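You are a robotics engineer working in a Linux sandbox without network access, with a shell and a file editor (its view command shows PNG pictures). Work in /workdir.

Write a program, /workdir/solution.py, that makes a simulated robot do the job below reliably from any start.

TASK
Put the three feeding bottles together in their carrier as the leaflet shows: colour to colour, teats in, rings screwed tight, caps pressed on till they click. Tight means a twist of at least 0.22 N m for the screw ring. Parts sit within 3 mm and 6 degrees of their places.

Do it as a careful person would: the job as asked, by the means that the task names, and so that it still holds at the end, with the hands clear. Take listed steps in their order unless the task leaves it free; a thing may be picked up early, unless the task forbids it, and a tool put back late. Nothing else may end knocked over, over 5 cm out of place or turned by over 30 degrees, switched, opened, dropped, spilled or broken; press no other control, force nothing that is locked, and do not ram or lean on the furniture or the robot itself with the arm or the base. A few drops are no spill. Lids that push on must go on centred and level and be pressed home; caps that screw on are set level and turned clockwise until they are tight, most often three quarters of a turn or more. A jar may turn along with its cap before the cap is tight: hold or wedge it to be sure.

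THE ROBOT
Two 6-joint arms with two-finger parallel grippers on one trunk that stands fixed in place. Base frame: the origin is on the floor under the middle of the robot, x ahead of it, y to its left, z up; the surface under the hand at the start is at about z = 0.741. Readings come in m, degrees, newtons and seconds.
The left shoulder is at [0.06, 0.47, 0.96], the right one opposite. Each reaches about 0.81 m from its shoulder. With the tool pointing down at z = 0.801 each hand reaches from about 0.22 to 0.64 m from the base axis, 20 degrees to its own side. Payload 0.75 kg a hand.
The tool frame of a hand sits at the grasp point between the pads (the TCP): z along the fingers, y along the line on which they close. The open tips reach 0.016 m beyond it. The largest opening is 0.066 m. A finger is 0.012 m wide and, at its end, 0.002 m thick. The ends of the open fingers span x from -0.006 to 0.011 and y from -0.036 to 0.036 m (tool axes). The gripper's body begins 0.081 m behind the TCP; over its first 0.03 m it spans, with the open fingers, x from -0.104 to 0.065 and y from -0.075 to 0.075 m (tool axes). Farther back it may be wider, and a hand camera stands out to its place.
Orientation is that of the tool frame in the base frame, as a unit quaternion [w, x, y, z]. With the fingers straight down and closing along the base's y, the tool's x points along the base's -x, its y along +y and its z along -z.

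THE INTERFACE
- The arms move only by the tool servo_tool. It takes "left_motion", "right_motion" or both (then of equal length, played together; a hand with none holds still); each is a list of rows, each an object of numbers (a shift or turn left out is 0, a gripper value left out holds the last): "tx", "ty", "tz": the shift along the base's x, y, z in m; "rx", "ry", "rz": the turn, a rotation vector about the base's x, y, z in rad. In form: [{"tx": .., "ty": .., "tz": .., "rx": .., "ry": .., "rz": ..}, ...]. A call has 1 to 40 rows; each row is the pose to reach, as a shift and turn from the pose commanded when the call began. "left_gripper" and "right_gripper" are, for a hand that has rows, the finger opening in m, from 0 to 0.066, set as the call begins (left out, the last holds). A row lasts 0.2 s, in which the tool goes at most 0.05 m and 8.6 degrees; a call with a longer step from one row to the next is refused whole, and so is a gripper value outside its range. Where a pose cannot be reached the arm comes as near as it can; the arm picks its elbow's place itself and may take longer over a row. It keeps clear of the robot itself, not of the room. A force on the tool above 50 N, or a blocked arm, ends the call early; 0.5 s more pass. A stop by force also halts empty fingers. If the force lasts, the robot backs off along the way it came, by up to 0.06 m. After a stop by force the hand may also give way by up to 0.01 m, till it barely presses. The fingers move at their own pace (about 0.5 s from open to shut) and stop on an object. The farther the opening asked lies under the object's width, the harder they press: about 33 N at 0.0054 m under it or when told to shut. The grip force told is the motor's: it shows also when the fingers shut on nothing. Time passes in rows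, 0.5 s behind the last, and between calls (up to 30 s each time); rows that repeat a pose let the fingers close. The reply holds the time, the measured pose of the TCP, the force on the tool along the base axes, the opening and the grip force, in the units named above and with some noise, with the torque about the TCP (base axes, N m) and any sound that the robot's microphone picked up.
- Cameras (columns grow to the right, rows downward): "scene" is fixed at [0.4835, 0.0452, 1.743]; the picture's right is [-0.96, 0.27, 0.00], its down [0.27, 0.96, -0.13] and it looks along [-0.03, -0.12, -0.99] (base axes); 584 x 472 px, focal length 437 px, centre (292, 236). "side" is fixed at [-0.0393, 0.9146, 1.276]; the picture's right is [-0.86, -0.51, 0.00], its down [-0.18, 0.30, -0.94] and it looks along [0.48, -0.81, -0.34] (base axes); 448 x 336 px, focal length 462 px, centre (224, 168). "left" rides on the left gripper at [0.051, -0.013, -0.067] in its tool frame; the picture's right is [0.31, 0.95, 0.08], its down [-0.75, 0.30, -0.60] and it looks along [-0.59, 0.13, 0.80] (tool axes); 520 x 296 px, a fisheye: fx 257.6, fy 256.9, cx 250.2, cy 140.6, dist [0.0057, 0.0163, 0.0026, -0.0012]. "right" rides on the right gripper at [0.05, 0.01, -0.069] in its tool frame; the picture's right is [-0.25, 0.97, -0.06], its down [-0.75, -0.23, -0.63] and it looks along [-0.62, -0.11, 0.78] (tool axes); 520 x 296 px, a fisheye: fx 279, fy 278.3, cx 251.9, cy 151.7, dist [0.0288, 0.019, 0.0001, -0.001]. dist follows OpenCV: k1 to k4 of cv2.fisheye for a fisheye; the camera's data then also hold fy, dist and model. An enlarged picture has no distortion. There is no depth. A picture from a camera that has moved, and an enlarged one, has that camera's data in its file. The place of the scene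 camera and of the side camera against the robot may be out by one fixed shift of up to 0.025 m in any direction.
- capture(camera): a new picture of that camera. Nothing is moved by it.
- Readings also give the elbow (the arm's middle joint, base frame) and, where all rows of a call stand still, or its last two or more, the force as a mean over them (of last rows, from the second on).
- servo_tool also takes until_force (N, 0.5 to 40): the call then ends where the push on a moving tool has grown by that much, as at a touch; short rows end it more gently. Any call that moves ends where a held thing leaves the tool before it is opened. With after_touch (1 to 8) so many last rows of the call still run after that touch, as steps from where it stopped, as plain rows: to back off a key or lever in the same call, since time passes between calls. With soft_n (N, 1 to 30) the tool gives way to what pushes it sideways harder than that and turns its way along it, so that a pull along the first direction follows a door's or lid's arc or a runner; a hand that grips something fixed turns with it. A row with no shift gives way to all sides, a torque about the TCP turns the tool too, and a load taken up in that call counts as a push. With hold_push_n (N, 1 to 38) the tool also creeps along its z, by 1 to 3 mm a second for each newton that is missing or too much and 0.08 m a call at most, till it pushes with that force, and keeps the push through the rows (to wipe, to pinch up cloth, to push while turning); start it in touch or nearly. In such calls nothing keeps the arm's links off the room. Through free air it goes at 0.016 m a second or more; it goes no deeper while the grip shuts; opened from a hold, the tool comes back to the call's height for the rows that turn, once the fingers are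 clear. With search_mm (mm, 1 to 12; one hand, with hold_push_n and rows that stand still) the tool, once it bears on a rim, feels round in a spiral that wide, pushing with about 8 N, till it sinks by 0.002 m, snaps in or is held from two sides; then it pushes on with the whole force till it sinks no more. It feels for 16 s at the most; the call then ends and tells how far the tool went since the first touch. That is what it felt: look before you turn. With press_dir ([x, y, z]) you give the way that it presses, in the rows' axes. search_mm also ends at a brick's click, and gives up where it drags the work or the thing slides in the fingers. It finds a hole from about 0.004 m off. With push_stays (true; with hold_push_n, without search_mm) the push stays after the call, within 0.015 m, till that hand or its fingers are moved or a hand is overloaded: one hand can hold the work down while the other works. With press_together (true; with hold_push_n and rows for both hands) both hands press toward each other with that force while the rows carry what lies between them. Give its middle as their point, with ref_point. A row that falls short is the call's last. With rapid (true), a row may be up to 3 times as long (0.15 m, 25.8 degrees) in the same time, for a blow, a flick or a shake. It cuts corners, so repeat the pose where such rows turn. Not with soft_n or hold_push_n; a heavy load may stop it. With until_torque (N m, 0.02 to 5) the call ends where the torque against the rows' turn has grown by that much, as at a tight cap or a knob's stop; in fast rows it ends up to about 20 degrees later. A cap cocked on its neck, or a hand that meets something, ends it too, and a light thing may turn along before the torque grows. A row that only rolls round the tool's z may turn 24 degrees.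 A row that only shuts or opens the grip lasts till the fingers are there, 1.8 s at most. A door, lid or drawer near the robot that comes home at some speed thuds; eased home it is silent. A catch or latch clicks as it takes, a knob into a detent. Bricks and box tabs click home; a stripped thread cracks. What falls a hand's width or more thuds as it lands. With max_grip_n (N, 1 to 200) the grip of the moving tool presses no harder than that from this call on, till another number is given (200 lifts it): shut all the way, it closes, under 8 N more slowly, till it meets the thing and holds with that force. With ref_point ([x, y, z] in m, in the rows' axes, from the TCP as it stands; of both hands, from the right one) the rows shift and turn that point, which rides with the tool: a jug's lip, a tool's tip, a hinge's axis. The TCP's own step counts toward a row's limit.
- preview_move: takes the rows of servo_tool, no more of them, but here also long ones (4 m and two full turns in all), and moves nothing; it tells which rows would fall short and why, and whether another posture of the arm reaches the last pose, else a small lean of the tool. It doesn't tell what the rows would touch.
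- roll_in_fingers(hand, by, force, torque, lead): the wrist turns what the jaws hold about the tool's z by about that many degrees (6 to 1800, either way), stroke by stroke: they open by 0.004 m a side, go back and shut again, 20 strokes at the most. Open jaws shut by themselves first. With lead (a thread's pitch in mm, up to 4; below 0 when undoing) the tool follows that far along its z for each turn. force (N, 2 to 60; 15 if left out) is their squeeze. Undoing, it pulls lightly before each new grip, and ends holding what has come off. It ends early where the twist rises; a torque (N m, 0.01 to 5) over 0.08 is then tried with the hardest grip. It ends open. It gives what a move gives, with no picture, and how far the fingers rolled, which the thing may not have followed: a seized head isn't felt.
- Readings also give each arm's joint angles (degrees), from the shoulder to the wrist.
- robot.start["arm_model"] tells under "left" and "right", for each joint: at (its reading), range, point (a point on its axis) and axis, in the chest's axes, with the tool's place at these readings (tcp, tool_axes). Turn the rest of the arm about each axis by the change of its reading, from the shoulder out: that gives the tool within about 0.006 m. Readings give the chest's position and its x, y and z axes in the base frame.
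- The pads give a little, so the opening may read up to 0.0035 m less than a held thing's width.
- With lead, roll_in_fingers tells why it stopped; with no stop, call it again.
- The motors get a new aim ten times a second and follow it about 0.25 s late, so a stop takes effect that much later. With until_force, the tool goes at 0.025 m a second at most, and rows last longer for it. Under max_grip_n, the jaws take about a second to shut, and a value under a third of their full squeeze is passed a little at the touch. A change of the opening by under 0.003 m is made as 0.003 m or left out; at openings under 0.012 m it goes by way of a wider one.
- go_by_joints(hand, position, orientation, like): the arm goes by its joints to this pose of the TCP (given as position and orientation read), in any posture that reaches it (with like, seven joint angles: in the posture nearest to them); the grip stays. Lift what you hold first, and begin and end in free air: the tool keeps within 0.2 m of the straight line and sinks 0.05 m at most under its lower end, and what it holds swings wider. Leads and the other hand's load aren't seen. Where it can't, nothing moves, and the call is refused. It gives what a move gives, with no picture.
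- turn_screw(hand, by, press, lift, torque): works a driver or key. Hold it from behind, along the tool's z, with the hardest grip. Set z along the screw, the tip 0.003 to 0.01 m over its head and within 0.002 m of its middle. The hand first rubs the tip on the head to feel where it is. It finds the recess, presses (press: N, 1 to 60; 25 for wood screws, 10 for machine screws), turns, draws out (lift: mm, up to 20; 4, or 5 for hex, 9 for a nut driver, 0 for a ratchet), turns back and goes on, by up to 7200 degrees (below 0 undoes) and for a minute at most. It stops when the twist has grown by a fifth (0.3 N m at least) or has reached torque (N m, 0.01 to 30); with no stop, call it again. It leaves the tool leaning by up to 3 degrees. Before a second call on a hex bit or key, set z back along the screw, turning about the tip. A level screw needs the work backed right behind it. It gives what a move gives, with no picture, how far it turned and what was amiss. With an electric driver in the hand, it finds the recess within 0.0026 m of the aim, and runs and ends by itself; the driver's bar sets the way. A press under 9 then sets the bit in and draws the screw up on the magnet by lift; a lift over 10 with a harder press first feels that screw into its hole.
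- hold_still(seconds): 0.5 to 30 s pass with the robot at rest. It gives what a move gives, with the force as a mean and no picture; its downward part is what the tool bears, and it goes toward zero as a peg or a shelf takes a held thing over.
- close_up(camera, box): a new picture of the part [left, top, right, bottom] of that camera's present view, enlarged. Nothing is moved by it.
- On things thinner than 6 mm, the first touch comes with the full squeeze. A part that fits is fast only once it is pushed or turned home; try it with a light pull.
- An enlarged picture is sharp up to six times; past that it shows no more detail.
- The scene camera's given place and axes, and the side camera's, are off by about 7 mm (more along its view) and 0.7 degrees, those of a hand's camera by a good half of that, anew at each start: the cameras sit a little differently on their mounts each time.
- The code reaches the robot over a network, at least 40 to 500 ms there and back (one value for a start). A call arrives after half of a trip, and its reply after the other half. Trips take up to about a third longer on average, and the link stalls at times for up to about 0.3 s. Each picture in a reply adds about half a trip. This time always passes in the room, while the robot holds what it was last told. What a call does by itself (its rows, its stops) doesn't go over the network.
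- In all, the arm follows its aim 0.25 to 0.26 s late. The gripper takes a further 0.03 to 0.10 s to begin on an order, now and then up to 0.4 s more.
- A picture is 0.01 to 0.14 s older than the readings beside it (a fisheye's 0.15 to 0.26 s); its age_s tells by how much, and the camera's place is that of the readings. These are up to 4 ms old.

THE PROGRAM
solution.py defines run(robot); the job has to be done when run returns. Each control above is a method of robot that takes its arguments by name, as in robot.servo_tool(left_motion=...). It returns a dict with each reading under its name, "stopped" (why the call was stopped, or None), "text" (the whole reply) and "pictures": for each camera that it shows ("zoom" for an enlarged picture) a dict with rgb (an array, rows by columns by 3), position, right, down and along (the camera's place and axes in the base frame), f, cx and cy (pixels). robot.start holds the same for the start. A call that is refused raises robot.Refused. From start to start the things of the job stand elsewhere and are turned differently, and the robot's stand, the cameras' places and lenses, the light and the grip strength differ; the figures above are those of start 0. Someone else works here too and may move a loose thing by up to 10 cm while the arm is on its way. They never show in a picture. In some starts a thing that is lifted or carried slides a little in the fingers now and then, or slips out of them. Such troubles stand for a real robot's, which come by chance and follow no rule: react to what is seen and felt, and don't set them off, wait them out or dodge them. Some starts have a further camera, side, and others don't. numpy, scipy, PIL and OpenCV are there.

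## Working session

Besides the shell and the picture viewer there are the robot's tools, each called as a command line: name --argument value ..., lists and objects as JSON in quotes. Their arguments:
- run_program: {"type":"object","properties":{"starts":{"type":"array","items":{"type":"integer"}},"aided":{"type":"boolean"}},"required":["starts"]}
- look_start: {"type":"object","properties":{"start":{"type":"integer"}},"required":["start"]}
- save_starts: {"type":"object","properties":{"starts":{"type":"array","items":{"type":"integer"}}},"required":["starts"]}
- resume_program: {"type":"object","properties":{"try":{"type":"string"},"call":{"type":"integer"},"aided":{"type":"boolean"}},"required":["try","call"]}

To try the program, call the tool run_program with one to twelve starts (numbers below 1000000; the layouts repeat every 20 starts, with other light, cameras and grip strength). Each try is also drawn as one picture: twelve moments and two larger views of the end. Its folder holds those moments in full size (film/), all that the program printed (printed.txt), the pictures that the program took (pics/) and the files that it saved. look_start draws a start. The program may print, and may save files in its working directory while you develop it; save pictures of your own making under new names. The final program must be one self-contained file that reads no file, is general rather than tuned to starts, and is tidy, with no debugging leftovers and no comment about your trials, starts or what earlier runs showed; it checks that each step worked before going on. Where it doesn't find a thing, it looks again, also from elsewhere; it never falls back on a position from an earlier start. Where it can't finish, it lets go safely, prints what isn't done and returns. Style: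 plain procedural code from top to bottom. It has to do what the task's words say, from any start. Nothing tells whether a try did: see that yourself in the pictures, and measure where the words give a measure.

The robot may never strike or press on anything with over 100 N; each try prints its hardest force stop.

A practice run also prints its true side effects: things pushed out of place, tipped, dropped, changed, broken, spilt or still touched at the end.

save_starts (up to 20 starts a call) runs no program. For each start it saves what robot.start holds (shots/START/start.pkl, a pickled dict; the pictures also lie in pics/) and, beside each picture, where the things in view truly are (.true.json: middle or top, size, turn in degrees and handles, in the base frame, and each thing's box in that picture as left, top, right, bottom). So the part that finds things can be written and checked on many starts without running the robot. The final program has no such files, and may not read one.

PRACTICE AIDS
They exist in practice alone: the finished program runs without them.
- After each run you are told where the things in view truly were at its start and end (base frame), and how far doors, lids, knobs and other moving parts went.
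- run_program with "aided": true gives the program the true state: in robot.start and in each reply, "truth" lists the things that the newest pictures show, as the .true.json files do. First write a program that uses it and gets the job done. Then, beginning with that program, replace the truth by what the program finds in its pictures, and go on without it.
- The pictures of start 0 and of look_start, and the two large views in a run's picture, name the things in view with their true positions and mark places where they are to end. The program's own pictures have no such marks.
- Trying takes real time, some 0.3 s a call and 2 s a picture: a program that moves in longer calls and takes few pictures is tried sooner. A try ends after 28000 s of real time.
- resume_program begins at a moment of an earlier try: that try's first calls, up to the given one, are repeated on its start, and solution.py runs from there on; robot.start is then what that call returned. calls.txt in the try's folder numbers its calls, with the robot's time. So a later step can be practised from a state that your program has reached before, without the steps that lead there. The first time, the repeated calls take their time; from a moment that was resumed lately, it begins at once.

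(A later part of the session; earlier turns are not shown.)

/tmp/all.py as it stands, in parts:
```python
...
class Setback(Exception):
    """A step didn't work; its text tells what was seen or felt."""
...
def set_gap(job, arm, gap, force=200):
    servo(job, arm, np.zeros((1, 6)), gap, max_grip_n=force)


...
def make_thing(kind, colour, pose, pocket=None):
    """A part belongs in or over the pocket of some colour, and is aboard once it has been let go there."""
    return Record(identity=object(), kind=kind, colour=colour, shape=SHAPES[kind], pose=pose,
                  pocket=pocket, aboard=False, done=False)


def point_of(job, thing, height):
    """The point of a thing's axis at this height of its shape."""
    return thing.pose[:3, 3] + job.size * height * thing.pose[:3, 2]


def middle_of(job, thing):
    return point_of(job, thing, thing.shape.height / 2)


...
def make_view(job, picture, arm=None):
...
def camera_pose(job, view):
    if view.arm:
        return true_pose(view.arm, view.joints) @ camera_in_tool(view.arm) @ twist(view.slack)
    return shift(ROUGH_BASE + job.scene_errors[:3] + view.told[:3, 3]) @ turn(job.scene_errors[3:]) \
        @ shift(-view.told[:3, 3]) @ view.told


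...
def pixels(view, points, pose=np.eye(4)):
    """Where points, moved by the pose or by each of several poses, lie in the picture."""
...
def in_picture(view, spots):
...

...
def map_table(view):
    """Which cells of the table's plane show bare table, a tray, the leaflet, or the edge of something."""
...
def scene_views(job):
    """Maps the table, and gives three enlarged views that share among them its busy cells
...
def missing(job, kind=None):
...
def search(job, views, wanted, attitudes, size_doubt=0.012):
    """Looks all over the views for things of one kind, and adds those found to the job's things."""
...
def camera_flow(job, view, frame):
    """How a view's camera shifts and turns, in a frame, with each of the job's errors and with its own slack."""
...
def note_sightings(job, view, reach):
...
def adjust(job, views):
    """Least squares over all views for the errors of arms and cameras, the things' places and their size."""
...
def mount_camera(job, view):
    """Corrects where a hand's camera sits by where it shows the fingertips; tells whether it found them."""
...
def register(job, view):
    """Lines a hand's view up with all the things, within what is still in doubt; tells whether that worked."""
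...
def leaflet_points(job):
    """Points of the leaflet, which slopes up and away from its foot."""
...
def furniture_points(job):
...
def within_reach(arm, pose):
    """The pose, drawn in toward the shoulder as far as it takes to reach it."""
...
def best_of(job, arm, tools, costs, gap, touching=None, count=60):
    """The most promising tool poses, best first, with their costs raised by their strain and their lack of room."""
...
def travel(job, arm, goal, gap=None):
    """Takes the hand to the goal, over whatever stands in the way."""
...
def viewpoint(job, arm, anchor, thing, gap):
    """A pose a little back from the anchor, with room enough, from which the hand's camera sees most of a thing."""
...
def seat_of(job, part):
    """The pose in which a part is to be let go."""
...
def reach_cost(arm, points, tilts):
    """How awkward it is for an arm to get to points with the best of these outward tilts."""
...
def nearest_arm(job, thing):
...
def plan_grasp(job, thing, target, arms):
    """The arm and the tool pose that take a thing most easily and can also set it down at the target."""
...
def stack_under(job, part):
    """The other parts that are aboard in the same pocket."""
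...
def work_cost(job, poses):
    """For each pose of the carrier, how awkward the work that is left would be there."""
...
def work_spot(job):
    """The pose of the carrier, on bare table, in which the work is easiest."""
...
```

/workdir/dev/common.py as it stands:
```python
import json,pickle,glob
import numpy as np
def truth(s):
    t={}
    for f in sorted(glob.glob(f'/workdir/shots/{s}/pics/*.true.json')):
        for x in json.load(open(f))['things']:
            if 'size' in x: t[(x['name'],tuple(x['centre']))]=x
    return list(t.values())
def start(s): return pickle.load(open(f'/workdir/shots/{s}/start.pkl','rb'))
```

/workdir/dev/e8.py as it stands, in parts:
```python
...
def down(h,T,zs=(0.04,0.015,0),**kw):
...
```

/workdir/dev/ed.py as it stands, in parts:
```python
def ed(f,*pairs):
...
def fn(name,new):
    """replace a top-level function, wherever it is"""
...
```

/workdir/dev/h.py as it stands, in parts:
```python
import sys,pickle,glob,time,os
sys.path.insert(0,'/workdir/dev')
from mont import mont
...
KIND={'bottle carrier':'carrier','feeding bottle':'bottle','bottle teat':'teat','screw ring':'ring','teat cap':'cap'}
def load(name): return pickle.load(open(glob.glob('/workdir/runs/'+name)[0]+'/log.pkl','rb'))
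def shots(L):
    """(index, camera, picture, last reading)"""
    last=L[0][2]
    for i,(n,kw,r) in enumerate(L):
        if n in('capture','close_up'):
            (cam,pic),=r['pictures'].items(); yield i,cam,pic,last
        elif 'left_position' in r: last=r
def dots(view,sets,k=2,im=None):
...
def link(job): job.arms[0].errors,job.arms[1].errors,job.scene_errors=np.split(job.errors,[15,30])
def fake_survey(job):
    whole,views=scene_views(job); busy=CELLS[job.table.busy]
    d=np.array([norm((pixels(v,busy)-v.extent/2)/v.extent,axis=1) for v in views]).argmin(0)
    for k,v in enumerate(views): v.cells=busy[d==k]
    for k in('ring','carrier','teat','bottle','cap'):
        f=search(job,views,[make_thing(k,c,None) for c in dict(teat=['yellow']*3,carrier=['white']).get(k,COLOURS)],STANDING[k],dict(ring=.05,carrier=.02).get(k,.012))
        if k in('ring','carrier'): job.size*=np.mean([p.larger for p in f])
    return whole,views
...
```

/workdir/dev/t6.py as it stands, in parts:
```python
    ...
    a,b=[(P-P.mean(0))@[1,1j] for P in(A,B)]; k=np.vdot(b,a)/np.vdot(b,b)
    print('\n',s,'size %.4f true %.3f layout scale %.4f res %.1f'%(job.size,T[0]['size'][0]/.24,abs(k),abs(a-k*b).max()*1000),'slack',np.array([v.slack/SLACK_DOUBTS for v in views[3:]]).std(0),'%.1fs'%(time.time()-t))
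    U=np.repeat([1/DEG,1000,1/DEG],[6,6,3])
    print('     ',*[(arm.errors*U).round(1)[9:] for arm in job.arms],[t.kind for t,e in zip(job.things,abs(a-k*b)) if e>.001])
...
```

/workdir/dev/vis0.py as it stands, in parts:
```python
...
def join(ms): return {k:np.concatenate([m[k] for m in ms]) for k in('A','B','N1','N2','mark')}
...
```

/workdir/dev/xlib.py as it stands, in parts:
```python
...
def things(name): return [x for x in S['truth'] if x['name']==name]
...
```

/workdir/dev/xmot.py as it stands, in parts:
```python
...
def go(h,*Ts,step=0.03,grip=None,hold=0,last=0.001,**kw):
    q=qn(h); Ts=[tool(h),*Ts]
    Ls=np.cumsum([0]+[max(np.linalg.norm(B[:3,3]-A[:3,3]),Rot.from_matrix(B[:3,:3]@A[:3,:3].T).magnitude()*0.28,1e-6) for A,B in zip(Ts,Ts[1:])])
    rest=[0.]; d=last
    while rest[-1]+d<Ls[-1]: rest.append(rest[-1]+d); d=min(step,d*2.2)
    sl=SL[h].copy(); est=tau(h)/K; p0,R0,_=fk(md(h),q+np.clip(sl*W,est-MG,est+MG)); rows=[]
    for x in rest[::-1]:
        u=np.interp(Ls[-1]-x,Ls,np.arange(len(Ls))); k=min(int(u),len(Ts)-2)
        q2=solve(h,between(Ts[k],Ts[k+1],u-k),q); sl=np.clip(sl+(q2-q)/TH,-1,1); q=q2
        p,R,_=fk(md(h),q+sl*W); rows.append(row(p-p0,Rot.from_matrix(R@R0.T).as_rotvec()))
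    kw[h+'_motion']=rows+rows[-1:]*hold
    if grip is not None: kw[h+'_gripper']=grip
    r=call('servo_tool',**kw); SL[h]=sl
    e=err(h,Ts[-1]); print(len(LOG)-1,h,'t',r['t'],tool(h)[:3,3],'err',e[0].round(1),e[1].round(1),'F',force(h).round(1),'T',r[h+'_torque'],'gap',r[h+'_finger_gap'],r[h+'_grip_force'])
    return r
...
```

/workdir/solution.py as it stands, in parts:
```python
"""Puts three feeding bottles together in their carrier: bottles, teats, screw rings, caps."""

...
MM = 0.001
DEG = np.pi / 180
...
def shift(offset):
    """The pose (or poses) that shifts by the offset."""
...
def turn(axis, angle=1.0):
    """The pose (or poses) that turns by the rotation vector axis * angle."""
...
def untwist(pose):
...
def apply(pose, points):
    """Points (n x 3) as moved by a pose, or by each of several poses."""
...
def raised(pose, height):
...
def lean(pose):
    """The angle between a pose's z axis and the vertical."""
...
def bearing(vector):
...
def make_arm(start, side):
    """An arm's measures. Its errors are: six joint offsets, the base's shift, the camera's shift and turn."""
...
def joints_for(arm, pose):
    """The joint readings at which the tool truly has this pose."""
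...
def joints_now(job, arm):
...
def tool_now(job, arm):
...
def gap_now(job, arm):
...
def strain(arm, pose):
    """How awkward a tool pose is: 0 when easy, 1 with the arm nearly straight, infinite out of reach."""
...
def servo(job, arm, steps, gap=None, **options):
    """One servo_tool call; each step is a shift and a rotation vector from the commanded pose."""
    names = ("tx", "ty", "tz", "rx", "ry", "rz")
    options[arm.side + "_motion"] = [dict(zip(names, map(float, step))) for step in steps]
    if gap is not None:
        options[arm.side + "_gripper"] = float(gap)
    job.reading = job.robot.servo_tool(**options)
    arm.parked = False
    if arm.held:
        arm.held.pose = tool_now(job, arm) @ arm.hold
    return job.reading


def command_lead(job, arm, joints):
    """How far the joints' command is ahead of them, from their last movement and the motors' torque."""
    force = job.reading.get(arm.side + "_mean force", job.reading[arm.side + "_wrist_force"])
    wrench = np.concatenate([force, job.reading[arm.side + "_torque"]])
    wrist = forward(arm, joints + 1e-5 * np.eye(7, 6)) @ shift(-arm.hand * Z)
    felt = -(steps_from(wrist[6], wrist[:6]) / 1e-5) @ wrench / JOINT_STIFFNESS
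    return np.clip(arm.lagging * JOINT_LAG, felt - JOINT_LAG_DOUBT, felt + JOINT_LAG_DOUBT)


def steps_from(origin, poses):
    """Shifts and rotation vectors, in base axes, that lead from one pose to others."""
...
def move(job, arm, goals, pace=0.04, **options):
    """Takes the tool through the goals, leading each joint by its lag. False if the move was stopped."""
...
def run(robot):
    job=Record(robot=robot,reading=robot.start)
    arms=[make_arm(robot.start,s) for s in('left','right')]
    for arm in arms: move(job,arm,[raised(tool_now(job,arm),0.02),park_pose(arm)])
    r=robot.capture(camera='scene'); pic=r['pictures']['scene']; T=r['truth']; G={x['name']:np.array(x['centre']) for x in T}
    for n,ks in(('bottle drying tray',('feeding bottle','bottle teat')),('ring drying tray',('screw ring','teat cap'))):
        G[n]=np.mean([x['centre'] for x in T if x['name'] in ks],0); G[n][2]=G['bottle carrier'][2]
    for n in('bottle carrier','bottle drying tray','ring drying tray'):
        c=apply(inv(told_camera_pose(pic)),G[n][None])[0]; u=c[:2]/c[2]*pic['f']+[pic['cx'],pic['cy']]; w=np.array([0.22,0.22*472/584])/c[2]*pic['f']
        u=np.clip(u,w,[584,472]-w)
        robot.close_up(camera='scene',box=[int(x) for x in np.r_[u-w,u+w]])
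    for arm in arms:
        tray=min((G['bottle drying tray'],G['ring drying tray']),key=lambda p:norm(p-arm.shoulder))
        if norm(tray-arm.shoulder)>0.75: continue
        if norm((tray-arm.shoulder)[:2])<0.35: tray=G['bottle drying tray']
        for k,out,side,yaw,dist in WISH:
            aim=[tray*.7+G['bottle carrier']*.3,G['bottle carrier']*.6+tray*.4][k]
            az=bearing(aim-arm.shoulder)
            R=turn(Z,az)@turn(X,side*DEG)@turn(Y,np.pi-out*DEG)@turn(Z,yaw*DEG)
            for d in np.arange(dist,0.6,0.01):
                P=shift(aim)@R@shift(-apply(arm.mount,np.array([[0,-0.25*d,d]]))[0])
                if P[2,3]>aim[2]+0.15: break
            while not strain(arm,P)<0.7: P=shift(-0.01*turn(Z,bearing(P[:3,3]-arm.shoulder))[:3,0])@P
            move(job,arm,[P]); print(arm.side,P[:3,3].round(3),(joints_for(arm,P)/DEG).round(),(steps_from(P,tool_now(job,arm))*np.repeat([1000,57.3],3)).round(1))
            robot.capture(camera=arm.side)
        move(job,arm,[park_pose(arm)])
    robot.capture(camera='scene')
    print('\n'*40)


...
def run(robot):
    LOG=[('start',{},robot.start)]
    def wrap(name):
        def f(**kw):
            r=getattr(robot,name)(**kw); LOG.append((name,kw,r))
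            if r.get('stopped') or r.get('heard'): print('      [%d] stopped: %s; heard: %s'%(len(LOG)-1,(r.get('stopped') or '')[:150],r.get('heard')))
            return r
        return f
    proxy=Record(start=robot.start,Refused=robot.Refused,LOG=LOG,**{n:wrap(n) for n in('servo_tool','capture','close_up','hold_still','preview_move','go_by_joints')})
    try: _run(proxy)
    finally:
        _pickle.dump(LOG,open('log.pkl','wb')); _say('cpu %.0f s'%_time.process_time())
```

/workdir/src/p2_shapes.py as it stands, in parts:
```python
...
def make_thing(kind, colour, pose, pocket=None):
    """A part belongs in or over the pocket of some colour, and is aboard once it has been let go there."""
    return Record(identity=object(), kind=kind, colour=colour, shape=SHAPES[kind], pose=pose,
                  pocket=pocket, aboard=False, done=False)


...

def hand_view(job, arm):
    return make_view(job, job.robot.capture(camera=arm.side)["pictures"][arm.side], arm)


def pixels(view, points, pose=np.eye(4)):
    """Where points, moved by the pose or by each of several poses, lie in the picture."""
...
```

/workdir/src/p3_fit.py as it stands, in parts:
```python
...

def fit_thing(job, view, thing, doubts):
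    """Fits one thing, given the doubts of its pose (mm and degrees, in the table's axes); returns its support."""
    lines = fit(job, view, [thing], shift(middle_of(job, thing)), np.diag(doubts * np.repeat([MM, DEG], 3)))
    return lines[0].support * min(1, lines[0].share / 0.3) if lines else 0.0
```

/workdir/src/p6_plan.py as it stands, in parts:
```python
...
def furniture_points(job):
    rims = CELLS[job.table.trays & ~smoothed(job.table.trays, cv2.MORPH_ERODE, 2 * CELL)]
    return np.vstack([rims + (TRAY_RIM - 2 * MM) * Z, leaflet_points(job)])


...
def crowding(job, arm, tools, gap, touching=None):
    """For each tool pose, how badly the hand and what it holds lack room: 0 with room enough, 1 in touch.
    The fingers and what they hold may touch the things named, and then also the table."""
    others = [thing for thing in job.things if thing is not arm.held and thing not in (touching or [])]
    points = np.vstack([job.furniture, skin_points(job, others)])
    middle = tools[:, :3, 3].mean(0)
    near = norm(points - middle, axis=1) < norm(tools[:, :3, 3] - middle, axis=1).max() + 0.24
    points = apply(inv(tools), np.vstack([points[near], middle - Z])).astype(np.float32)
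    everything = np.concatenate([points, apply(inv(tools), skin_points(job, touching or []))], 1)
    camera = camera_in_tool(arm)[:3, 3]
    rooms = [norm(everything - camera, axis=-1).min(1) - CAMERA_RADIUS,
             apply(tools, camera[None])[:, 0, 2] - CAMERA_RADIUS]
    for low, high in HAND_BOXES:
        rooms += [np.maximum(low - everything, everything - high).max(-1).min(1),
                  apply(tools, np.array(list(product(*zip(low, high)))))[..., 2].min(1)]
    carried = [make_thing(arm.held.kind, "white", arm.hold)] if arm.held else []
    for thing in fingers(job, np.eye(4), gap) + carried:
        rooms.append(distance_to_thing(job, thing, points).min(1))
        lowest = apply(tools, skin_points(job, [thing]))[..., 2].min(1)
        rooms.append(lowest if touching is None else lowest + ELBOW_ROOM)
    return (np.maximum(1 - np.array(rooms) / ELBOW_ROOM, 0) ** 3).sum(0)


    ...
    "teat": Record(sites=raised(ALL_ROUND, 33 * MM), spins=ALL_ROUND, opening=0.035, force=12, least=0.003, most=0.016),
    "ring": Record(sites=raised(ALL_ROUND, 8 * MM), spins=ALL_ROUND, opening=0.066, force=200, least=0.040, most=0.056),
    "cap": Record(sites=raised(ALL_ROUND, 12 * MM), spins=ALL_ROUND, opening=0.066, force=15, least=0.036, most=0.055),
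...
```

```bash
cd /workdir; python3 - <<'E'
import sys; sys.path.insert(0,'dev')
from ed import *
ed('p6','return np.vstack([rims + (TRAY_RIM - 2 * MM) * Z, leaflet_points(job)])','return np.vstack([rims, leaflet_points(job)])',
'apply(tools, camera[None])[:, 0, 2] - CAMERA_RADIUS]','apply(tools, camera[None])[:, 0, 2] - CAMERA_RADIUS - TRAY_FLOOR]',
'[..., 2].min(1)]','[..., 2].min(1) - TRAY_FLOOR]',
'rooms.append(lowest if touching is None','rooms.append(lowest - TRAY_RIM if touching is None',
'raised(ALL_ROUND, 8 * MM)','raised(ALL_ROUND, 9.5 * MM)')
fn('hand_view','''
def hand_view(job, arm):
    arm.last_view = make_view(job, job.robot.capture(camera=arm.side)["pictures"][arm.side], arm)
    return arm.last_view
''')
fn('fit_thing','''
def support_of(lines):
    """The share of the outlines' points that lie on edges of the picture."""
    return sum(line.support * len(line.points) for line in lines) / max(sum(len(line.points) for line in lines), 15)


def refit(job, view, things, frame, doubts):
    """Fits things together, given the doubts of their pose (mm and degrees, in the frame); returns their support."""
    before = things[0].pose  #D
    lines = fit(job, view, things, frame, np.diag(doubts * np.repeat([MM, DEG], 3)))
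    note_fit(job, view, things, lines, frame, before)  #D
    return support_of(lines)
''')
E
cat > src/p7_find.py <<'E'


# ---------------------------------------------------------------- finding everything

PARKINGS = np.array([55, 88, 0]) * DEG
# Looks over the table with a hand: share of the way from the parts to the carrier, tilt out and aside, roll, range.
OVERLOOKS = ((0.3, 0, 0, 0, 0.22), (0.6, 0, 0, -100, 0.22), (0.6, -15, 20, -30, 0.22), (0.3, 30, 0, 0, 0.22),
             (0.3, 15, -20, 40, 0.24), (0.6, 0, 0, 110, 0.22), (0.6, 30, 20, -20, 0.28), (0.3, 0, -20, -60, 0.3))
FAIR_SUPPORT = 0.35


def park(job, arm, angle=PARKINGS[0]):
    """Draws the hand back to beside its shoulder."""
    inward = turn(Z, -np.sign(arm.shoulder[1]) * angle)
    pose = shift(ROUGH_BASE + arm.shoulder) @ inward @ shift([0.17, 0, 0.03]) @ turn(Y, np.pi)
    if norm((tool_now(job, arm) - pose)[:3, 3]) > 0.05:
        travel(job, arm, pose)


def make_way_for(job, arm):
    park(job, job.arms[arm.side == "left"])


def overlooks(job, arm, things):
    """Views of the hand's camera from all sides over these things and the carrier."""
    make_way_for(job, arm)
    halves = np.array_split([thing.pose[:3, 3] * [1, 1, 0] for thing in things], min(2, len(things)))
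    for number, (share, tilt, aside, roll, distance) in enumerate(OVERLOOKS):
        aim = (1 - share) * halves[number * len(halves) // len(OVERLOOKS)].mean(0) + share * job.carrier.pose[:3, 3]
        attitude = (turn(Z, bearing(aim - arm.shoulder)) @ turn(X, aside * DEG) @ turn(Y, np.pi - tilt * DEG)
                    @ turn(Z, roll * DEG))
        ahead = apply(arm.mount, np.outer(np.arange(distance, 1, 0.01), [0, -0.25, 1]))
        tools = shift(aim + 0.02 * Z) @ attitude @ shift(-ahead)
        travel(job, arm, within_reach(arm, tools[np.argmax(tools[:, 2, 3] > 0.17)]))
        view = hand_view(job, arm)
        cells = CELLS[(norm(CELLS - aim, axis=-1) < 0.25) & ~job.table.leaflet]
        view.cells = cells[in_picture(view, pixels(view, cells))]
        yield view


def looks_around(job):
    """Sets of views to search in: the scene camera's with the arms parked one way or another, then the hands'."""
    for angle in PARKINGS:
        for arm in job.arms:
            park(job, arm, angle)
        yield scene_views(job)
    for arm in job.arms:
        known = [thing for thing in missing(job) if thing.pose is not None] or job.things
        if arm.mounted and not arm.held:
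            yield from ([view] for view in overlooks(job, arm, known))


def guess_size(job, views):
    """A first measure of how large the things are, against their shapes."""
    for kind, doubt in (("ring", 0.05), ("carrier", 0.02)):
        found = search(job, views, missing(job, kind), STANDING[kind], doubt)
        job.size *= np.mean([probe.larger for probe in found] or [1])
    job.things = []


def cargo(job):
    return [part for part in job.parts if part.aboard]


def align_carrier(job, view):
    return refit(job, view, [job.carrier, *cargo(job)], job.carrier.pose, [4, 4, 0, 0, 0, 2])


def find_carrier(job, views):
    """Finds the carrier where it was, or else anywhere; the parts aboard go with it."""
    before = job.carrier.pose
    if before is not None:
        view = min(views, key=lambda view: norm(pixels(view, before[None, :3, 3]) / view.extent - 0.5))
        if align_carrier(job, view) > SURE_SUPPORT:
            job.things += [job.carrier, *cargo(job)]
            return
    before = job.carrier.pose
    if search(job, views, [job.carrier], STANDING["carrier"]):
        for part in cargo(job):
            part.pose = job.carrier.pose @ inv(before) @ part.pose
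        job.things += cargo(job)


def survey(job):
    """Finds anew everything that isn't in a hand."""
    known = job.things
    for number, views in enumerate(looks_around(job)):
        if number == 0:
            job.things = [arm.held for arm in job.arms if arm.held]
        if not known:
            job.views += views
            if number == 0:
                guess_size(job, views)
        if missing(job, "carrier"):
            find_carrier(job, views)
        for kind in ("ring", "teat", "bottle", "cap"):
            if missing(job, kind):
                search(job, views, missing(job, kind), STANDING[kind])
        print(' missing', [(t.kind, t.colour) for t in missing(job)])  #D
        if not missing(job):
            break
    if missing(job, "carrier"):
        raise Setback("the carrier is nowhere to be seen")
    if job.carrier.home is None:
        job.carrier.home = job.carrier.pose
    job.furniture = furniture_points(job)


def calibrate(job):
    """Measures where the scene camera and each arm that has work to do truly stand, by looking at the things."""
    for view in job.views:
        view.flow = camera_flow(job, view, np.eye(4))
        note_sightings(job, view, 3)
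    adjust(job, job.views)
    for arm in job.arms:
        own = [part for part in job.parts if part in job.things and nearest_arm(job, part) is arm]
        for view in overlooks(job, arm, own) if own else ():
            arm.mounted = arm.mounted or mount_camera(job, view)
            if register(job, view):
                job.views.append(view)
                adjust(job, job.views)
        if own and not (arm.mounted and sum(view.arm is arm for view in job.views) >= 4):
            raise Setback(f"the {arm.side} hand's pictures don't match the scene camera's")
    for reach in (3, 2):
        for view in job.views:
            note_sightings(job, view, reach)
        adjust(job, job.views)
    job.overview.pose = camera_pose(job, job.overview)
    job.table = map_table(job.overview)
    job.furniture = furniture_points(job)
    job.calibrated = True
    note_calibration(job)  #D
E
cat > src/p8_hands.py <<'E'


# ---------------------------------------------------------------- picking and placing

CREEP = 7 * MM
# Heights over its place from which a thing is lowered, and at which it is about to touch.
ENTRIES = {"carrier": (30, 10), "bottle": (50, 35), "teat": (28, 13), "ring": (52, 16), "cap": (44, 13)}


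def name_of(thing):
    return f"{thing.pocket} {thing.kind}" if thing.pocket else thing.kind


def settle(job, arm, goal):
    """Creeps to the goal, and corrects what the joints' friction leaves of a sideways miss."""
    for _ in range(3):
        go(job, arm, [goal], CREEP)
        note_move(job, arm, goal)  #D
        if norm((tool_now(job, arm) - goal)[:2, 3]) < 0.9 * MM:
            break


def close_on(job, arm, thing):
    grip = GRIPS[thing.kind]
    set_gap(job, arm, 0, grip.force)
    print('      gap %.1f force %.0f' % (gap_now(job, arm) * 1000, job.reading[arm.side + '_grip_force']))  #D
    if not grip.least < gap_now(job, arm) < grip.most:
        raise Setback(f"the fingers shut to {gap_now(job, arm) / MM:.0f} mm at the {name_of(thing)}")


def pick_up(job, thing, target):
    """Takes a thing in such a way that it can be set down at the target; returns the arm that holds it."""
    arm, tool = plan_grasp(job, thing, target, [arm for arm in job.arms if arm.mounted])
    opening = GRIPS[thing.kind].opening
    make_way_for(job, arm)
    travel(job, arm, viewpoint(job, arm, tool @ shift(-0.025 * Z), thing, opening), opening)
    hold = inv(tool) @ thing.pose
    if refit(job, hand_view(job, arm), [thing], shift(middle_of(job, thing)),
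             [3, 3, 0, 0, 0, 5 * thing.shape.angular]) < FAIR_SUPPORT:
        raise Setback(f"the {name_of(thing)} isn't where it was")
    tool = thing.pose @ inv(hold)
    go(job, arm, [tool @ shift(-0.045 * Z), tool @ shift(-0.018 * Z)], 2 * CREEP)
    settle(job, arm, tool)
    close_on(job, arm, thing)
    tool = tool_now(job, arm)
    arm.held, arm.hold = thing, inv(tool) @ thing.pose
    arm.hold[1, 3] = hold[1, 3]
    if thing.pocket and not thing.aboard:
        thing.home = thing.pose
    rise = ENTRIES[thing.kind][0] * MM if thing.aboard else 0.03
    thing.aboard = False
    go(job, arm, [raised(tool, rise)], 2 * CREEP)
    return arm


def look_at_hold(job, arm):
    """Sees how the held thing sits in the fingers; returns the view."""
    view, tool, thing = hand_view(job, arm), tool_now(job, arm), arm.held
    if gap_now(job, arm) < GRIPS[thing.kind].least:
        raise Setback(f"the {name_of(thing)} has left the fingers")
    if refit(job, view, [thing], tool @ shift(PAD), [1.5, 1, 2, 3, 5, 3]) < 0.7 * FAIR_SUPPORT:
        raise Setback(f"the {name_of(thing)} doesn't sit in the fingers as it should")
    arm.hold = inv(tool) @ thing.pose
    return view


def look_at_seat(job, view, part):
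    """Fits the carrier, and then what stands under the part in its pocket."""
    if align_carrier(job, view) < FAIR_SUPPORT:
        raise Setback("the carrier isn't where it was")
    if part.kind != "bottle":
        stack = [other for other in cargo(job) if other.pocket == part.pocket]
        refit(job, view, stack, stack[0].pose, [1, 1, 0, 0.3, 0.3, 0])


def placing_pose(job, arm, target, touching):
    """The easiest tool pose that has the held thing at the target."""
    grip = GRIPS[arm.held.kind]
    tools = target @ grip.spins @ inv(arm.hold)
    tools, costs = best_of(job, arm, tools, np.minimum(strain(arm, raised(tools, 0.05)), 2), grip.opening, touching)
    print('   place cost %.2f' % costs[0], (joints_for(arm, tools[0]) / DEG).round())  #D
    if costs[0] > 9:
        raise Setback(f"the {name_of(arm.held)} can't be set down as it is held")
    return tools[0]


def lower_and_release(job, arm, tool):
    """Lowers the held thing the last of the way; lets go only if it has come down that far."""
    thing = arm.held
    settle(job, arm, raised(tool, (ENTRIES[thing.kind][1] - 4) * MM))
    for height in (*np.arange(ENTRIES[thing.kind][1] - 18, 0, -18), -2):
        go(job, arm, [raised(tool, height * MM)], CREEP / 2)
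        note_move(job, arm, raised(tool, height * MM))  #D
        short = (tool_now(job, arm) - tool)[2, 3] / MM - max(height, 0)
        if short > 5:
            raise Setback(f"the {name_of(thing)} stopped {short:.0f} mm short on its way down")
    arm.held = None
    set_gap(job, arm, GRIPS[thing.kind].opening)
    go(job, arm, [tool_now(job, arm) @ shift(-0.04 * Z)], 2 * CREEP)


def set_down(job, arm, target):
    """Sets the held thing down on the table or a tray."""
    look_at_hold(job, arm)
    tool = placing_pose(job, arm, target, [])
    travel(job, arm, raised(tool, ENTRIES[arm.held.kind][0] * MM))
    thing = arm.held
    lower_and_release(job, arm, tool)
    thing.pose = shift([*thing.pose[:2, 3], target[2, 3]]) @ turn(Z, bearing(thing.pose[:3, 0]))


def put_on(job, arm, part):
    """Sets the held part into its pocket or on its bottle, guided by a look from afar and one from close by."""
    make_way_for(job, arm)
    entry, near = np.array(ENTRIES[part.kind]) * MM
    look_at_hold(job, arm)
    under = [job.carrier, *stack_under(job, part)]
    tool = placing_pose(job, arm, seat_of(job, part), under)
    spin = inv(seat_of(job, part)) @ tool @ arm.hold
    travel(job, arm, viewpoint(job, arm, raised(tool, entry - 0.02), under[-1], gap_now(job, arm)))
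    look_at_seat(job, look_at_hold(job, arm), part)
    tool = seat_of(job, part) @ spin @ inv(arm.hold)
    go(job, arm, [raised(tool, entry)], 2 * CREEP)
    go(job, arm, [raised(tool, near)], CREEP)
    look_at_seat(job, look_at_hold(job, arm), part)
    lower_and_release(job, arm, seat_of(job, part) @ spin @ inv(arm.hold))
    part.aboard, part.pose = True, seat_of(job, part)


def sits_right(job, arm, part):
    """Looks whether a part that is aboard sits centred, level and far enough down."""
    make_way_for(job, arm)
    tool = tool_now(job, arm)
    top = point_of(job, part, part.shape.height)
    if norm(tool[:3, 3] - top) > 0.08:
        tool = upright_over(arm, top, 0)
    travel(job, arm, viewpoint(job, arm, shift(top - tool[:3, 3]) @ tool @ shift(-PAD), part, 0.066), 0.066)
    view = hand_view(job, arm)
    look_at_seat(job, view, part)
    if refit(job, view, [part], shift(middle_of(job, part)), [2, 2, 2, 4, 4, 2]) < FAIR_SUPPORT:
        part.aboard = False
        raise Setback(f"the {name_of(part)} isn't on its place")
    miss = inv(seat_of(job, part)) @ part.pose
    print('      miss', (miss[:3, 3] * 1000).round(1), 'lean %.1f' % (lean(miss) / DEG))  #D
    return norm(miss[:2, 3]) < 3 * MM and miss[2, 3] < 3 * MM and lean(miss) < 6 * DEG


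def bring_carrier_near(job):
    """Moves the carrier, if need be, to where the hands can work on all three pockets."""
    if work_cost(job, job.carrier.pose[None])[0] < 0.7 or cargo(job):
        return
    for arm in job.arms:
        if arm.held and arm.held is not job.carrier:
            set_down(job, arm, arm.held.home)
    spot = work_spot(job)
    print('CARRIER to', spot[:2, 3].round(3))  #D
    set_down(job, holder_of(job, job.carrier) or pick_up(job, job.carrier, spot), spot)


def holder_of(job, thing):
    return next((arm for arm in job.arms if arm.held is thing), None)


# ---------------------------------------------------------------- screwing and pressing

ROLL_LIMIT = 166 * DEG
THREAD_PITCH = 3 * MM
LEAST_TURN = 300 * DEG
SNUG_TORQUE = 0.1
TIGHT_TORQUE = 0.36


def upright_over(arm, point, roll):
    """The tool straight down, with its fingertips round a point and its last joint at this roll."""
    tool = shift(point + PAD[2] * Z) @ turn(Y, np.pi)
    return tool @ turn(Z, roll - joints_for(arm, tool)[5])


def upright_arm(job, part):
    """The arm that comes straight down on a part most easily; one that is there already is preferred."""
    top = point_of(job, part, 0.06)
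    return min((arm for arm in job.arms if arm.mounted),
               key=lambda arm: reach_cost(arm, top, [0]) + 0.5 * norm(tool_now(job, arm)[:3, 3] - top))


def bear_down(job, arm, axis, push, by=0.0, pace=0.04, **options):
    """Pushes down along a vertical axis, turning clockwise by an angle; False if that was stopped."""
    roll = joints_now(job, arm)[5]
    by = min(by, ROLL_LIMIT - roll)
    height = tool_now(job, arm)[2, 3] - PAD[2] - THREAD_PITCH * by / (360 * DEG)
    whole = move(job, arm, [upright_over(arm, np.r_[axis[:2], height], roll + by)], pace, push, **options)
    note_move(job, arm, upright_over(arm, np.r_[axis[:2], height], joints_now(job, arm)[5]), 'push %d roll %.0f' % (push, joints_now(job, arm)[5] / DEG))  #D
    return whole


def twist_now(job, arm):
    return job.reading[arm.side + "_torque"][2]


def tighten(job, arm, axis):
    """Turns the gripped ring slowly, bearing down so that the carrier stays; tells whether it came tight."""
    for push in (16, 16, 20, 24, 24):
        bear_down(job, arm, axis, push)
        bear_down(job, arm, axis, push, 25 * DEG, 4 * MM, until_torque=max(TIGHT_TORQUE - twist_now(job, arm), 0.05))
        if twist_now(job, arm) > TIGHT_TORQUE:
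            return True
        if joints_now(job, arm)[5] > ROLL_LIMIT - 4 * DEG:
            break
    return False


def screw_tight(job, ring):
    """Screws a ring down, stroke by stroke, until the twist shows that it is tight."""
    arm = upright_arm(job, ring)
    make_way_for(job, arm)
    travel(job, arm, upright_over(arm, point_of(job, ring, 0.055), -ROLL_LIMIT), 0.066)
    snug = tight = False
    for _ in range(5):
        look_at_seat(job, hand_view(job, arm), ring)
        axis = point_of(job, ring, 8 * MM)
        settle(job, arm, upright_over(arm, axis, -ROLL_LIMIT))
        close_on(job, arm, ring)
        if not snug:
            bear_down(job, arm, axis, 5)
            snug = not all(bear_down(job, arm, axis, 5, ROLL_LIMIT, until_torque=SNUG_TORQUE) for _ in range(2))
        tight = snug and tighten(job, arm, axis)
        stroke = joints_now(job, arm)[5] + ROLL_LIMIT
        ring.turned += stroke
        ring.pose = raised(seat_of(job, ring), -THREAD_PITCH * min(ring.turned / (360 * DEG), 2.2))
        bear_down(job, arm, axis, 0)
        set_gap(job, arm, 0.066)
        print('      turned %.0f' % (ring.turned / DEG), true_of(job, ring))  #D
        if tight:
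            break
        go(job, arm, [upright_over(arm, axis + 6 * MM * Z, -ROLL_LIMIT)])
    go(job, arm, [raised(tool_now(job, arm), 0.045)], 2 * CREEP)
    if not tight or ring.turned < LEAST_TURN or not sits_right(job, arm, ring):
        raise Setback(f"the {name_of(ring)} isn't screwed home after {ring.turned / DEG:.0f} degrees")
    ring.pose = raised(seat_of(job, ring), job.size * (TIGHT_RING - SEAT_HEIGHTS["ring"]))


def press_home(job, cap):
    """Presses on a cap's top with the fingertips, harder and harder, until it clicks."""
    arm = upright_arm(job, cap)
    make_way_for(job, arm)
    roll = joints_now(job, arm)[5]
    travel(job, arm, upright_over(arm, point_of(job, cap, cap.shape.height + 0.025), roll), 0.066)
    look_at_seat(job, hand_view(job, arm), cap)
    axis = point_of(job, cap, cap.shape.height) - PAD[0] * tool_now(job, arm)[:3, 0]
    set_gap(job, arm, 0.013)
    settle(job, arm, upright_over(arm, axis + 9 * MM * Z, roll))
    go(job, arm, [upright_over(arm, axis, roll)], CREEP / 2)
    for push in range(6, 42, 5):
        bear_down(job, arm, axis, push)
        if clicked(job):
            break
    bear_down(job, arm, axis, 0)
    go(job, arm, [raised(tool_now(job, arm), 0.02)], 2 * CREEP)
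    if not clicked(job) or not sits_right(job, arm, cap):
        raise Setback(f"the {name_of(cap)} hasn't clicked home")


def clicked(job):
    return "snap" in job.sounds or "click" in job.sounds
E
cat > src/p9_job.py <<'E'


# ---------------------------------------------------------------- the job

MOST_SETBACKS = 16


def make_job(robot):
    job = Record(robot=robot, reading=robot.start, chance=np.random.default_rng(0), sounds="",
                 arms=[make_arm(robot.start, side) for side in ("left", "right")],
                 errors=np.zeros(36), size=1.0, views=[], calibrated=False, things=[], furniture=np.zeros((0, 3)),
                 carrier=make_thing("carrier", "white", None),
                 parts=[make_thing(kind, PLAIN.get(kind, colour), None, colour)
                        for kind, colour in product(("bottle", "teat", "ring", "cap"), COLOURS)])
    job.arms[0].errors, job.arms[1].errors, job.scene_errors = np.split(job.errors, [15, 30])
    return job


def fit_part(job, part):
    """Puts one part on its place and makes it fast."""
    if part not in job.things:
        raise Setback(f"the {name_of(part)} is nowhere to be seen")
    if not (part.aboard and sits_right(job, upright_arm(job, part), part)):
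        arm = holder_of(job, part) or pick_up(job, part, seat_of(job, part))
        put_on(job, arm, part)
        if not sits_right(job, arm, part):
            raise Setback(f"the {name_of(part)} sits askew")
    part.pose = seat_of(job, part)
    if part.kind == "ring":
        screw_tight(job, part)
    if part.kind == "cap":
        press_home(job, part)
    part.done, job.sounds = True, ""


def work(job):
    """Finds the things and does what is left to do, in the leaflet's order."""
    if not resumed(job):  #D
        survey(job)  #D
    if not job.calibrated:
        calibrate(job)
    for part in job.parts:
        if not part.done:
            note_step(job, name_of(part))  #D
            bring_carrier_near(job)
            fit_part(job, part)


def back_off(job):
    """Takes the hands out of touch; a hand keeps a thing only if its fingers still show that it is there."""
    for arm in job.arms:
        if arm.held and gap_now(job, arm) < GRIPS[arm.held.kind].least:
            job.things.remove(arm.held)
            arm.held = None
        tool = tool_now(job, arm)
        if tool[2, 3] < 0.2:
            move(job, arm, [tool])
            if not arm.held:
                set_gap(job, arm, min(gap_now(job, arm) + 0.02, 0.066))
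            move(job, arm, [within_reach(arm, raised(tool, 0.04))], 2 * CREEP)


def let_go(job):
    """Puts down what the hands still hold, and takes them clear."""
    for arm in job.arms:
        try:
            if arm.held:
                set_down(job, arm, arm.held.home)
            park(job, arm)
        except (Setback, job.robot.Refused) as setback:
            print(f"While clearing the {arm.side} hand: {setback}")


def run(robot):
    job = make_job(robot)
    job = resume(job)  #D
    for _ in range(MOST_SETBACKS):
        try:
            work(job)
            break
        except (Setback, robot.Refused) as setback:
            print(f"Setback: {setback}")
            if note_setback(job): break  #D
            back_off(job)
    let_go(job)
    undone = [name_of(part) for part in job.parts if not part.done]
    print("Not done: " + ", ".join(undone) if undone else "All three bottles are put together.")
E
python3 - <<'E'
import sys; sys.path.insert(0,'/workdir/dev')
from ed import *
ed('p2','pocket=pocket, aboard=False, done=False)','pocket=pocket, home=None, aboard=False, turned=0.0, done=False)')
ed('p9','''    if not resumed(job):  #D
        survey(job)  #D
''','''    survey(job)
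''')
ed('p7','''    known = job.things
''','''    if resumed(job): return  #D
    known = job.things
''')
E
cat > dev/log.py <<'E'


import pickle as _pickle, time as _time, os as _os
np.set_printoptions(precision=1,suppress=True,linewidth=200)
_out=open('out.txt','w')
_say=print
D=Record(LOG=[],map=None,resumed=False,setbacks=0,truth=[],n=0,im=None,view=None,base=0,job=None,ids={})
def print(*a,**k):
    _say(*a,**k,file=_out,flush=True)
    if a and str(a[0]).startswith(('Setback','Not done','All three','While')): _say(str(a[0])[:130])
_KIND={'bottle carrier':'carrier','feeding bottle':'bottle','bottle teat':'teat','screw ring':'ring','teat cap':'cap'}
def _mine(x):
    k,b,dz=D.map; c=(x['centre'][0]+1j*x['centre'][1])*k+b
    return np.array([c.real,c.imag,x['centre'][2]+dz])
def true_of(job,t):
    T=[x for x in D.truth if _KIND.get(x['name'])==t.kind]
    if not T or D.map is None: return ''
    m=middle_of(job,t); x=min(T,key=lambda x:norm(_mine(x)-m))
    return 'E%s tilt %d/%.0f'%(((m-_mine(x))*1000).round(1),x['tilt'],lean(t.pose)/DEG)+(' yaw %.0f'%((bearing(t.pose[:3,0])/DEG-np.angle(D.map[0])/DEG-x['yaw']+45)%90-45) if t.shape.angular else '')
def note_calibration(job):
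    print('\nsize %.4f'%job.size,*[(a.errors[:9]*np.repeat([1/DEG,1000],[6,3])).round(1) for a in job.arms])
    T=[x for n,k,r in D.LOG[1:] for x in r.get('truth') or [] if x['name'] in _KIND]
    if not T: return
    A=np.array([middle_of(job,t) for t in job.things]); B=np.array([min((x['centre'] for x in T if _KIND[x['name']]==t.kind),key=lambda c:norm(c[:2]-a[:2])) for t,a in zip(job.things,A)])
    a,b=A[:,:2]@[1,1j],B[:,:2]@[1,1j]; k=np.vdot(b-b.mean(),a-a.mean()); k/=abs(k)
    D.map=k,a.mean()-k*b.mean(),np.mean(A[:,2]-B[:,2]); print('map residual %.1f'%(abs(a-k*b-D.map[1]).max()*1000))
_BGR=dict(pink=(255,0,255),blue=(255,0,0),green=(0,160,0),yellow=(0,0,255),white=(0,0,0))
def note_fit(job,view,things,lines,frame,before):
    if view is not D.view:
        D.view=view; D.n=len(D.LOG)-1+D.base; D.im=np.ascontiguousarray((view.rgb[...,::-1]*255).astype(np.uint8)); D.lines={}
    for l in lines: D.lines[id(l.thing)]=pixels(view,job.size*l.points,l.thing.pose),_BGR[l.thing.colour]
    im=D.im.copy()
    for P,col in D.lines.values():
        for p in P:
            if abs(p).max()<3000: cv2.circle(im,tuple(int(x) for x in np.round(p*16)),14,col,-1,cv2.LINE_AA,4)
    cv2.imwrite('f%03d.jpg'%D.n,im,[cv2.IMWRITE_JPEG_QUALITY,92])
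    d=untwist(inv(frame)@things[0].pose@inv(before)@frame)*np.repeat([1000,1/DEG],3); t=things[0] if things[0].kind=='carrier' else things[-1]
    print('    #%d fit %s%s sup %.2f share %.2f d%s'%(D.n,'held ' if any(a.held is t for a in job.arms) else '',t.kind+'+'*(len(things)>1),support_of(lines),sum(l.share for l in lines if l.thing is t),d.round(1)),true_of(job,t))
def note_move(job,arm,goal,tag=''):
    r=job.reading
    print('      [%d] %s off%s F%s T%.2f g%.1f'%(len(D.LOG)-1+D.base,tag,(steps_from(goal,tool_now(job,arm))*np.repeat([1000,1/DEG],3)).round(1),np.round(r.get(arm.side+'_mean force',r[arm.side+'_wrist_force'])),r[arm.side+'_torque'][2],gap_now(job,arm)*1000))
def _slim(job):
    keep=job.robot,job.views; job.robot=None; job.views=[]
    _pickle.dump((job,D.map),open('job%03d.pkl'%(len(D.LOG)-1+D.base),'wb')); job.robot,job.views=keep
def note_step(job,name):
    print('==== %s call %d t %.0f'%(name,len(D.LOG)-1+D.base,job.reading['t'])); _slim(job)
    if name==OPT.get('until'): raise SystemExit
def note_setback(job):
    D.setbacks+=1; print('     at call',len(D.LOG)-1+D.base); _slim(job); return D.setbacks>=OPT.get('setbacks',99)
def resume(job):
    D.job=job
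    if not OPT.get('resume'): return job
    old,D.map=_pickle.load(open(OPT['resume'],'rb')); old.robot=job.robot; D.resumed=not OPT.get('survey'); D.base=int(OPT['resume'][-7:-4]); D.job=old
    if 'left_position' in job.robot.start0: old.reading=job.robot.start0
    old.arms[0].errors,old.arms[1].errors,old.scene_errors=np.split(old.errors,[15,30])
    for a,b in [(old,job),*zip(old.arms,job.arms),*zip([old.carrier,*old.parts],[job.carrier,*job.parts])]:
        for k,v in vars(b).items():
            if k=='shape' or not hasattr(a,k): setattr(a,k,v)
    if OPT.get('survey'): back_off(old)
    return old
def resumed(job):
    r=D.resumed; D.resumed=False; return r
_run=run
def run(robot):
    start=robot.start
    if OPT.get('resume'): start=_pickle.load(open(_os.path.dirname(OPT['resume'])+'/log.pkl','rb'))[0][2]
    LOG=D.LOG; LOG.append(('start',{},start))
    def wrap(name):
        def f(**kw):
            r=getattr(robot,name)(**kw); LOG.append((name,kw,r)); D.truth=r.get('truth') or D.truth
            if r.get('stopped') or r.get('heard'): print('      [%d] stopped: %s; heard: %s'%(len(LOG)-1+D.base,(r.get('stopped') or '')[:150],r.get('heard')))
            return r
        return f
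    proxy=Record(start=start,start0=robot.start,Refused=robot.Refused,**{n:wrap(n) for n in('servo_tool','capture','close_up','hold_still','preview_move','go_by_joints')})
    try:
        _run(proxy)
        proxy.capture(camera='scene')
    except SystemExit: pass
    except Exception:
        import traceback; print(traceback.format_exc()); raise
    finally:
        _pickle.dump(LOG,open('log.pkl','wb')); _say('cpu %.0f s, calls %d'%(_time.process_time(),len(LOG)))
E
cat > mk.sh <<'E'
#!/bin/bash
# usage: mk.sh "dict(...)"  -> debug build ; mk.sh final
cd /workdir
if [ "$1" = final ]; then cat src/p*.py | grep -v '#D$' > solution.py
else (cat src/p*.py; echo; echo "OPT=dict($1)"; cat dev/log.py) > solution.py; fi
python3 -m py_compile solution.py && (python3 -m pyflakes solution.py 2>/dev/null | head); wc -l solution.py
E
chmod +x mk.sh; ./mk.sh "setbacks=1"; df -h /workdir | tail -1; python3 - <<'E'
import sys; sys.path.insert(0,'/workdir/dev')
from common import *
import os
print(sorted(round(min(start(s)['left_position'][2],start(s)['right_position'][2]),2) for s in os.listdir('/workdir/shots')))
E
```

```text
1565 solution.py
/dev/vda        252G  3.2G   78G   4% /
[0.91, 0.91, 0.97, 0.97, 0.97, 0.99, 0.99, 0.99, 0.99, 1.0, 1.0, 1.0, 1.01, 1.01, 1.01, 1.03, 1.03, 1.03, 1.03, 1.03, 1.03, 1.05, 1.05, 1.05, 1.06, 1.07, 1.08]
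```

run_program --starts '[100]' --aided true

```text
start 100: the program ran to its end; ended at 140 s after 48 calls; force stops 0; side effects: none; picture: runs/018_start100/film.png
truly, at the start (base frame, m): bottle carrier middle [0.491, -0.104, 0.758], turned 100.0 degrees; feeding bottle middle [0.442, 0.231, 0.791], turned -113.0 degrees; bottle teat middle [0.444, 0.133, 0.765], turned -44.0 degrees; feeding bottle middle [0.611, 0.226, 0.791], turned 16.0 degrees; bottle teat middle [0.539, 0.132, 0.765], turned -121.0 degrees; feeding bottle middle [0.531, 0.218, 0.791], turned -9.0 degrees; bottle teat middle [0.61, 0.152, 0.765], turned 26.0 degrees; screw ring middle [0.416, -0.263, 0.755], turned 132.0 degrees; teat cap middle [0.459, -0.381, 0.763], turned 7.0 degrees; screw ring middle [0.577, -0.342, 0.755], turned -103.0 degrees; teat cap middle [0.565, -0.402, 0.763], turned 146.0 degrees; screw ring middle [0.485, -0.295, 0.755], turned 117.0 degrees; teat cap middle [0.391, -0.347, 0.763], turned 66.0 degrees; ring drying tray middle [0.488, -0.348, 0.747], turned -107.0 degrees; bottle drying tray middle [0.524, 0.169, 0.747], turned -87.0 degrees; leaflet middle [0.794, -0.117, 0.874], turned -92.0 degrees
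truly, at the end (base frame, m): bottle carrier middle [0.49, -0.105, 0.758], turned 100.0 degrees; feeding bottle middle [0.442, 0.231, 0.791], turned -113.0 degrees; bottle teat middle [0.444, 0.133, 0.765], turned -44.0 degrees; feeding bottle middle [0.611, 0.226, 0.791], turned 16.0 degrees; bottle teat middle [0.539, 0.132, 0.765], turned -121.0 degrees; feeding bottle middle [0.531, 0.218, 0.791], turned -9.0 degrees; bottle teat middle [0.61, 0.152, 0.765], turned 26.0 degrees; screw ring middle [0.416, -0.263, 0.755], turned 132.0 degrees; teat cap middle [0.459, -0.381, 0.763], turned 7.0 degrees; screw ring middle [0.577, -0.342, 0.755], turned -103.0 degrees; teat cap middle [0.565, -0.402, 0.763], turned 146.0 degrees; screw ring middle [0.485, -0.295, 0.755], turned 117.0 degrees; teat cap middle [0.391, -0.347, 0.763], turned 66.0 degrees; ring drying tray middle [0.488, -0.348, 0.747], turned -107.0 degrees
Setback: the fingers shut to 0 mm at the carrier
Not done: pink bottle, blue bottle, green bottle, pink teat, blue teat, green teat, pink ring, blue ring, green ring, pink cap, bl
cpu 18 s, calls 49
```

```bash
cd /workdir; cat runs/018_start100/out.txt; ls runs/018_start100/*.jpg; python3 dev/mont.py v/a.png 2 1 runs/018_start100/f*.jpg runs/018_start100/pics/00?_zoom.png
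```

```text
   ring 0.95#1 0.92#0 0.89#2 next 0.00   carrier 0.91#0 next 0.00    #6 fit carrier sup 0.91 share 1.00 d[ 0. -0.  0.  0.  0. -0.] 
   ring 0.94#1 0.93#0 0.88#2 next 0.00   teat 0.97#1 0.97#2 0.95#0 next 0.00   bottle 0.72#10 0.72#0 0.71#18 next 0.46   cap 0.72#1 0.68#0 0.59#3 next 0.29 missing []
<0.96>[6/7 23][6/6 3][6/6 0][10/11 1][9/10 1][6/6 1][10/11 1][8/9 1]<0.84>[6/6 11][4/4 1][7/7 1][8/8 0][7/7 0][7/7 1][8/8 1][7/7 0]
size 0.9516 [ 0.7 -0.3  0.  -2.6  1.  -1.7 -0.7 -0.1 -0.9] [-0.1  0.2 -0.2 -0.3  1.4 -3.1 -1.4 -1.1 -0. ]
map residual 0.7
==== pink bottle call 39 t 114
CARRIER to [0.3 0. ]
   grasp right cost 0.06 tilt 8 strain 0.00 crowd 0.00 [44. 45. 77. -5. 50. 40.]
    #41 fit carrier sup 0.91 share 0.87 d[ 0.2  0.1 -0.   0.   0.   0.1] E[-0.1 -0.5  0.1] tilt 0/0 yaw 1
      [43]  off[ 1.7  2.4 17.6  0.5 -0.9 -0.5] F[-14. -12.  26.] T-0.25 g45.8
      [44]  off[18.2 19.2 44.5  4.5 -3.9  0.5] F[-2. -2. -1.] T0.01 g45.0
      [45]  off[ 9.9  7.1 18.1  1.6 -2.4  0.1] F[ 6.  5. 16.] T-0.02 g44.8
      gap 0.0 force 24
Setback: the fingers shut to 0 mm at the carrier
     at call 46
      travel lack 0.011
Not done: pink bottle, blue bottle, green bottle, pink teat, blue teat, green teat, pink ring, blue ring, green ring, pink cap, blue cap, green cap
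runs/018_start100/f006.jpg
runs/018_start100/f041.jpg
```

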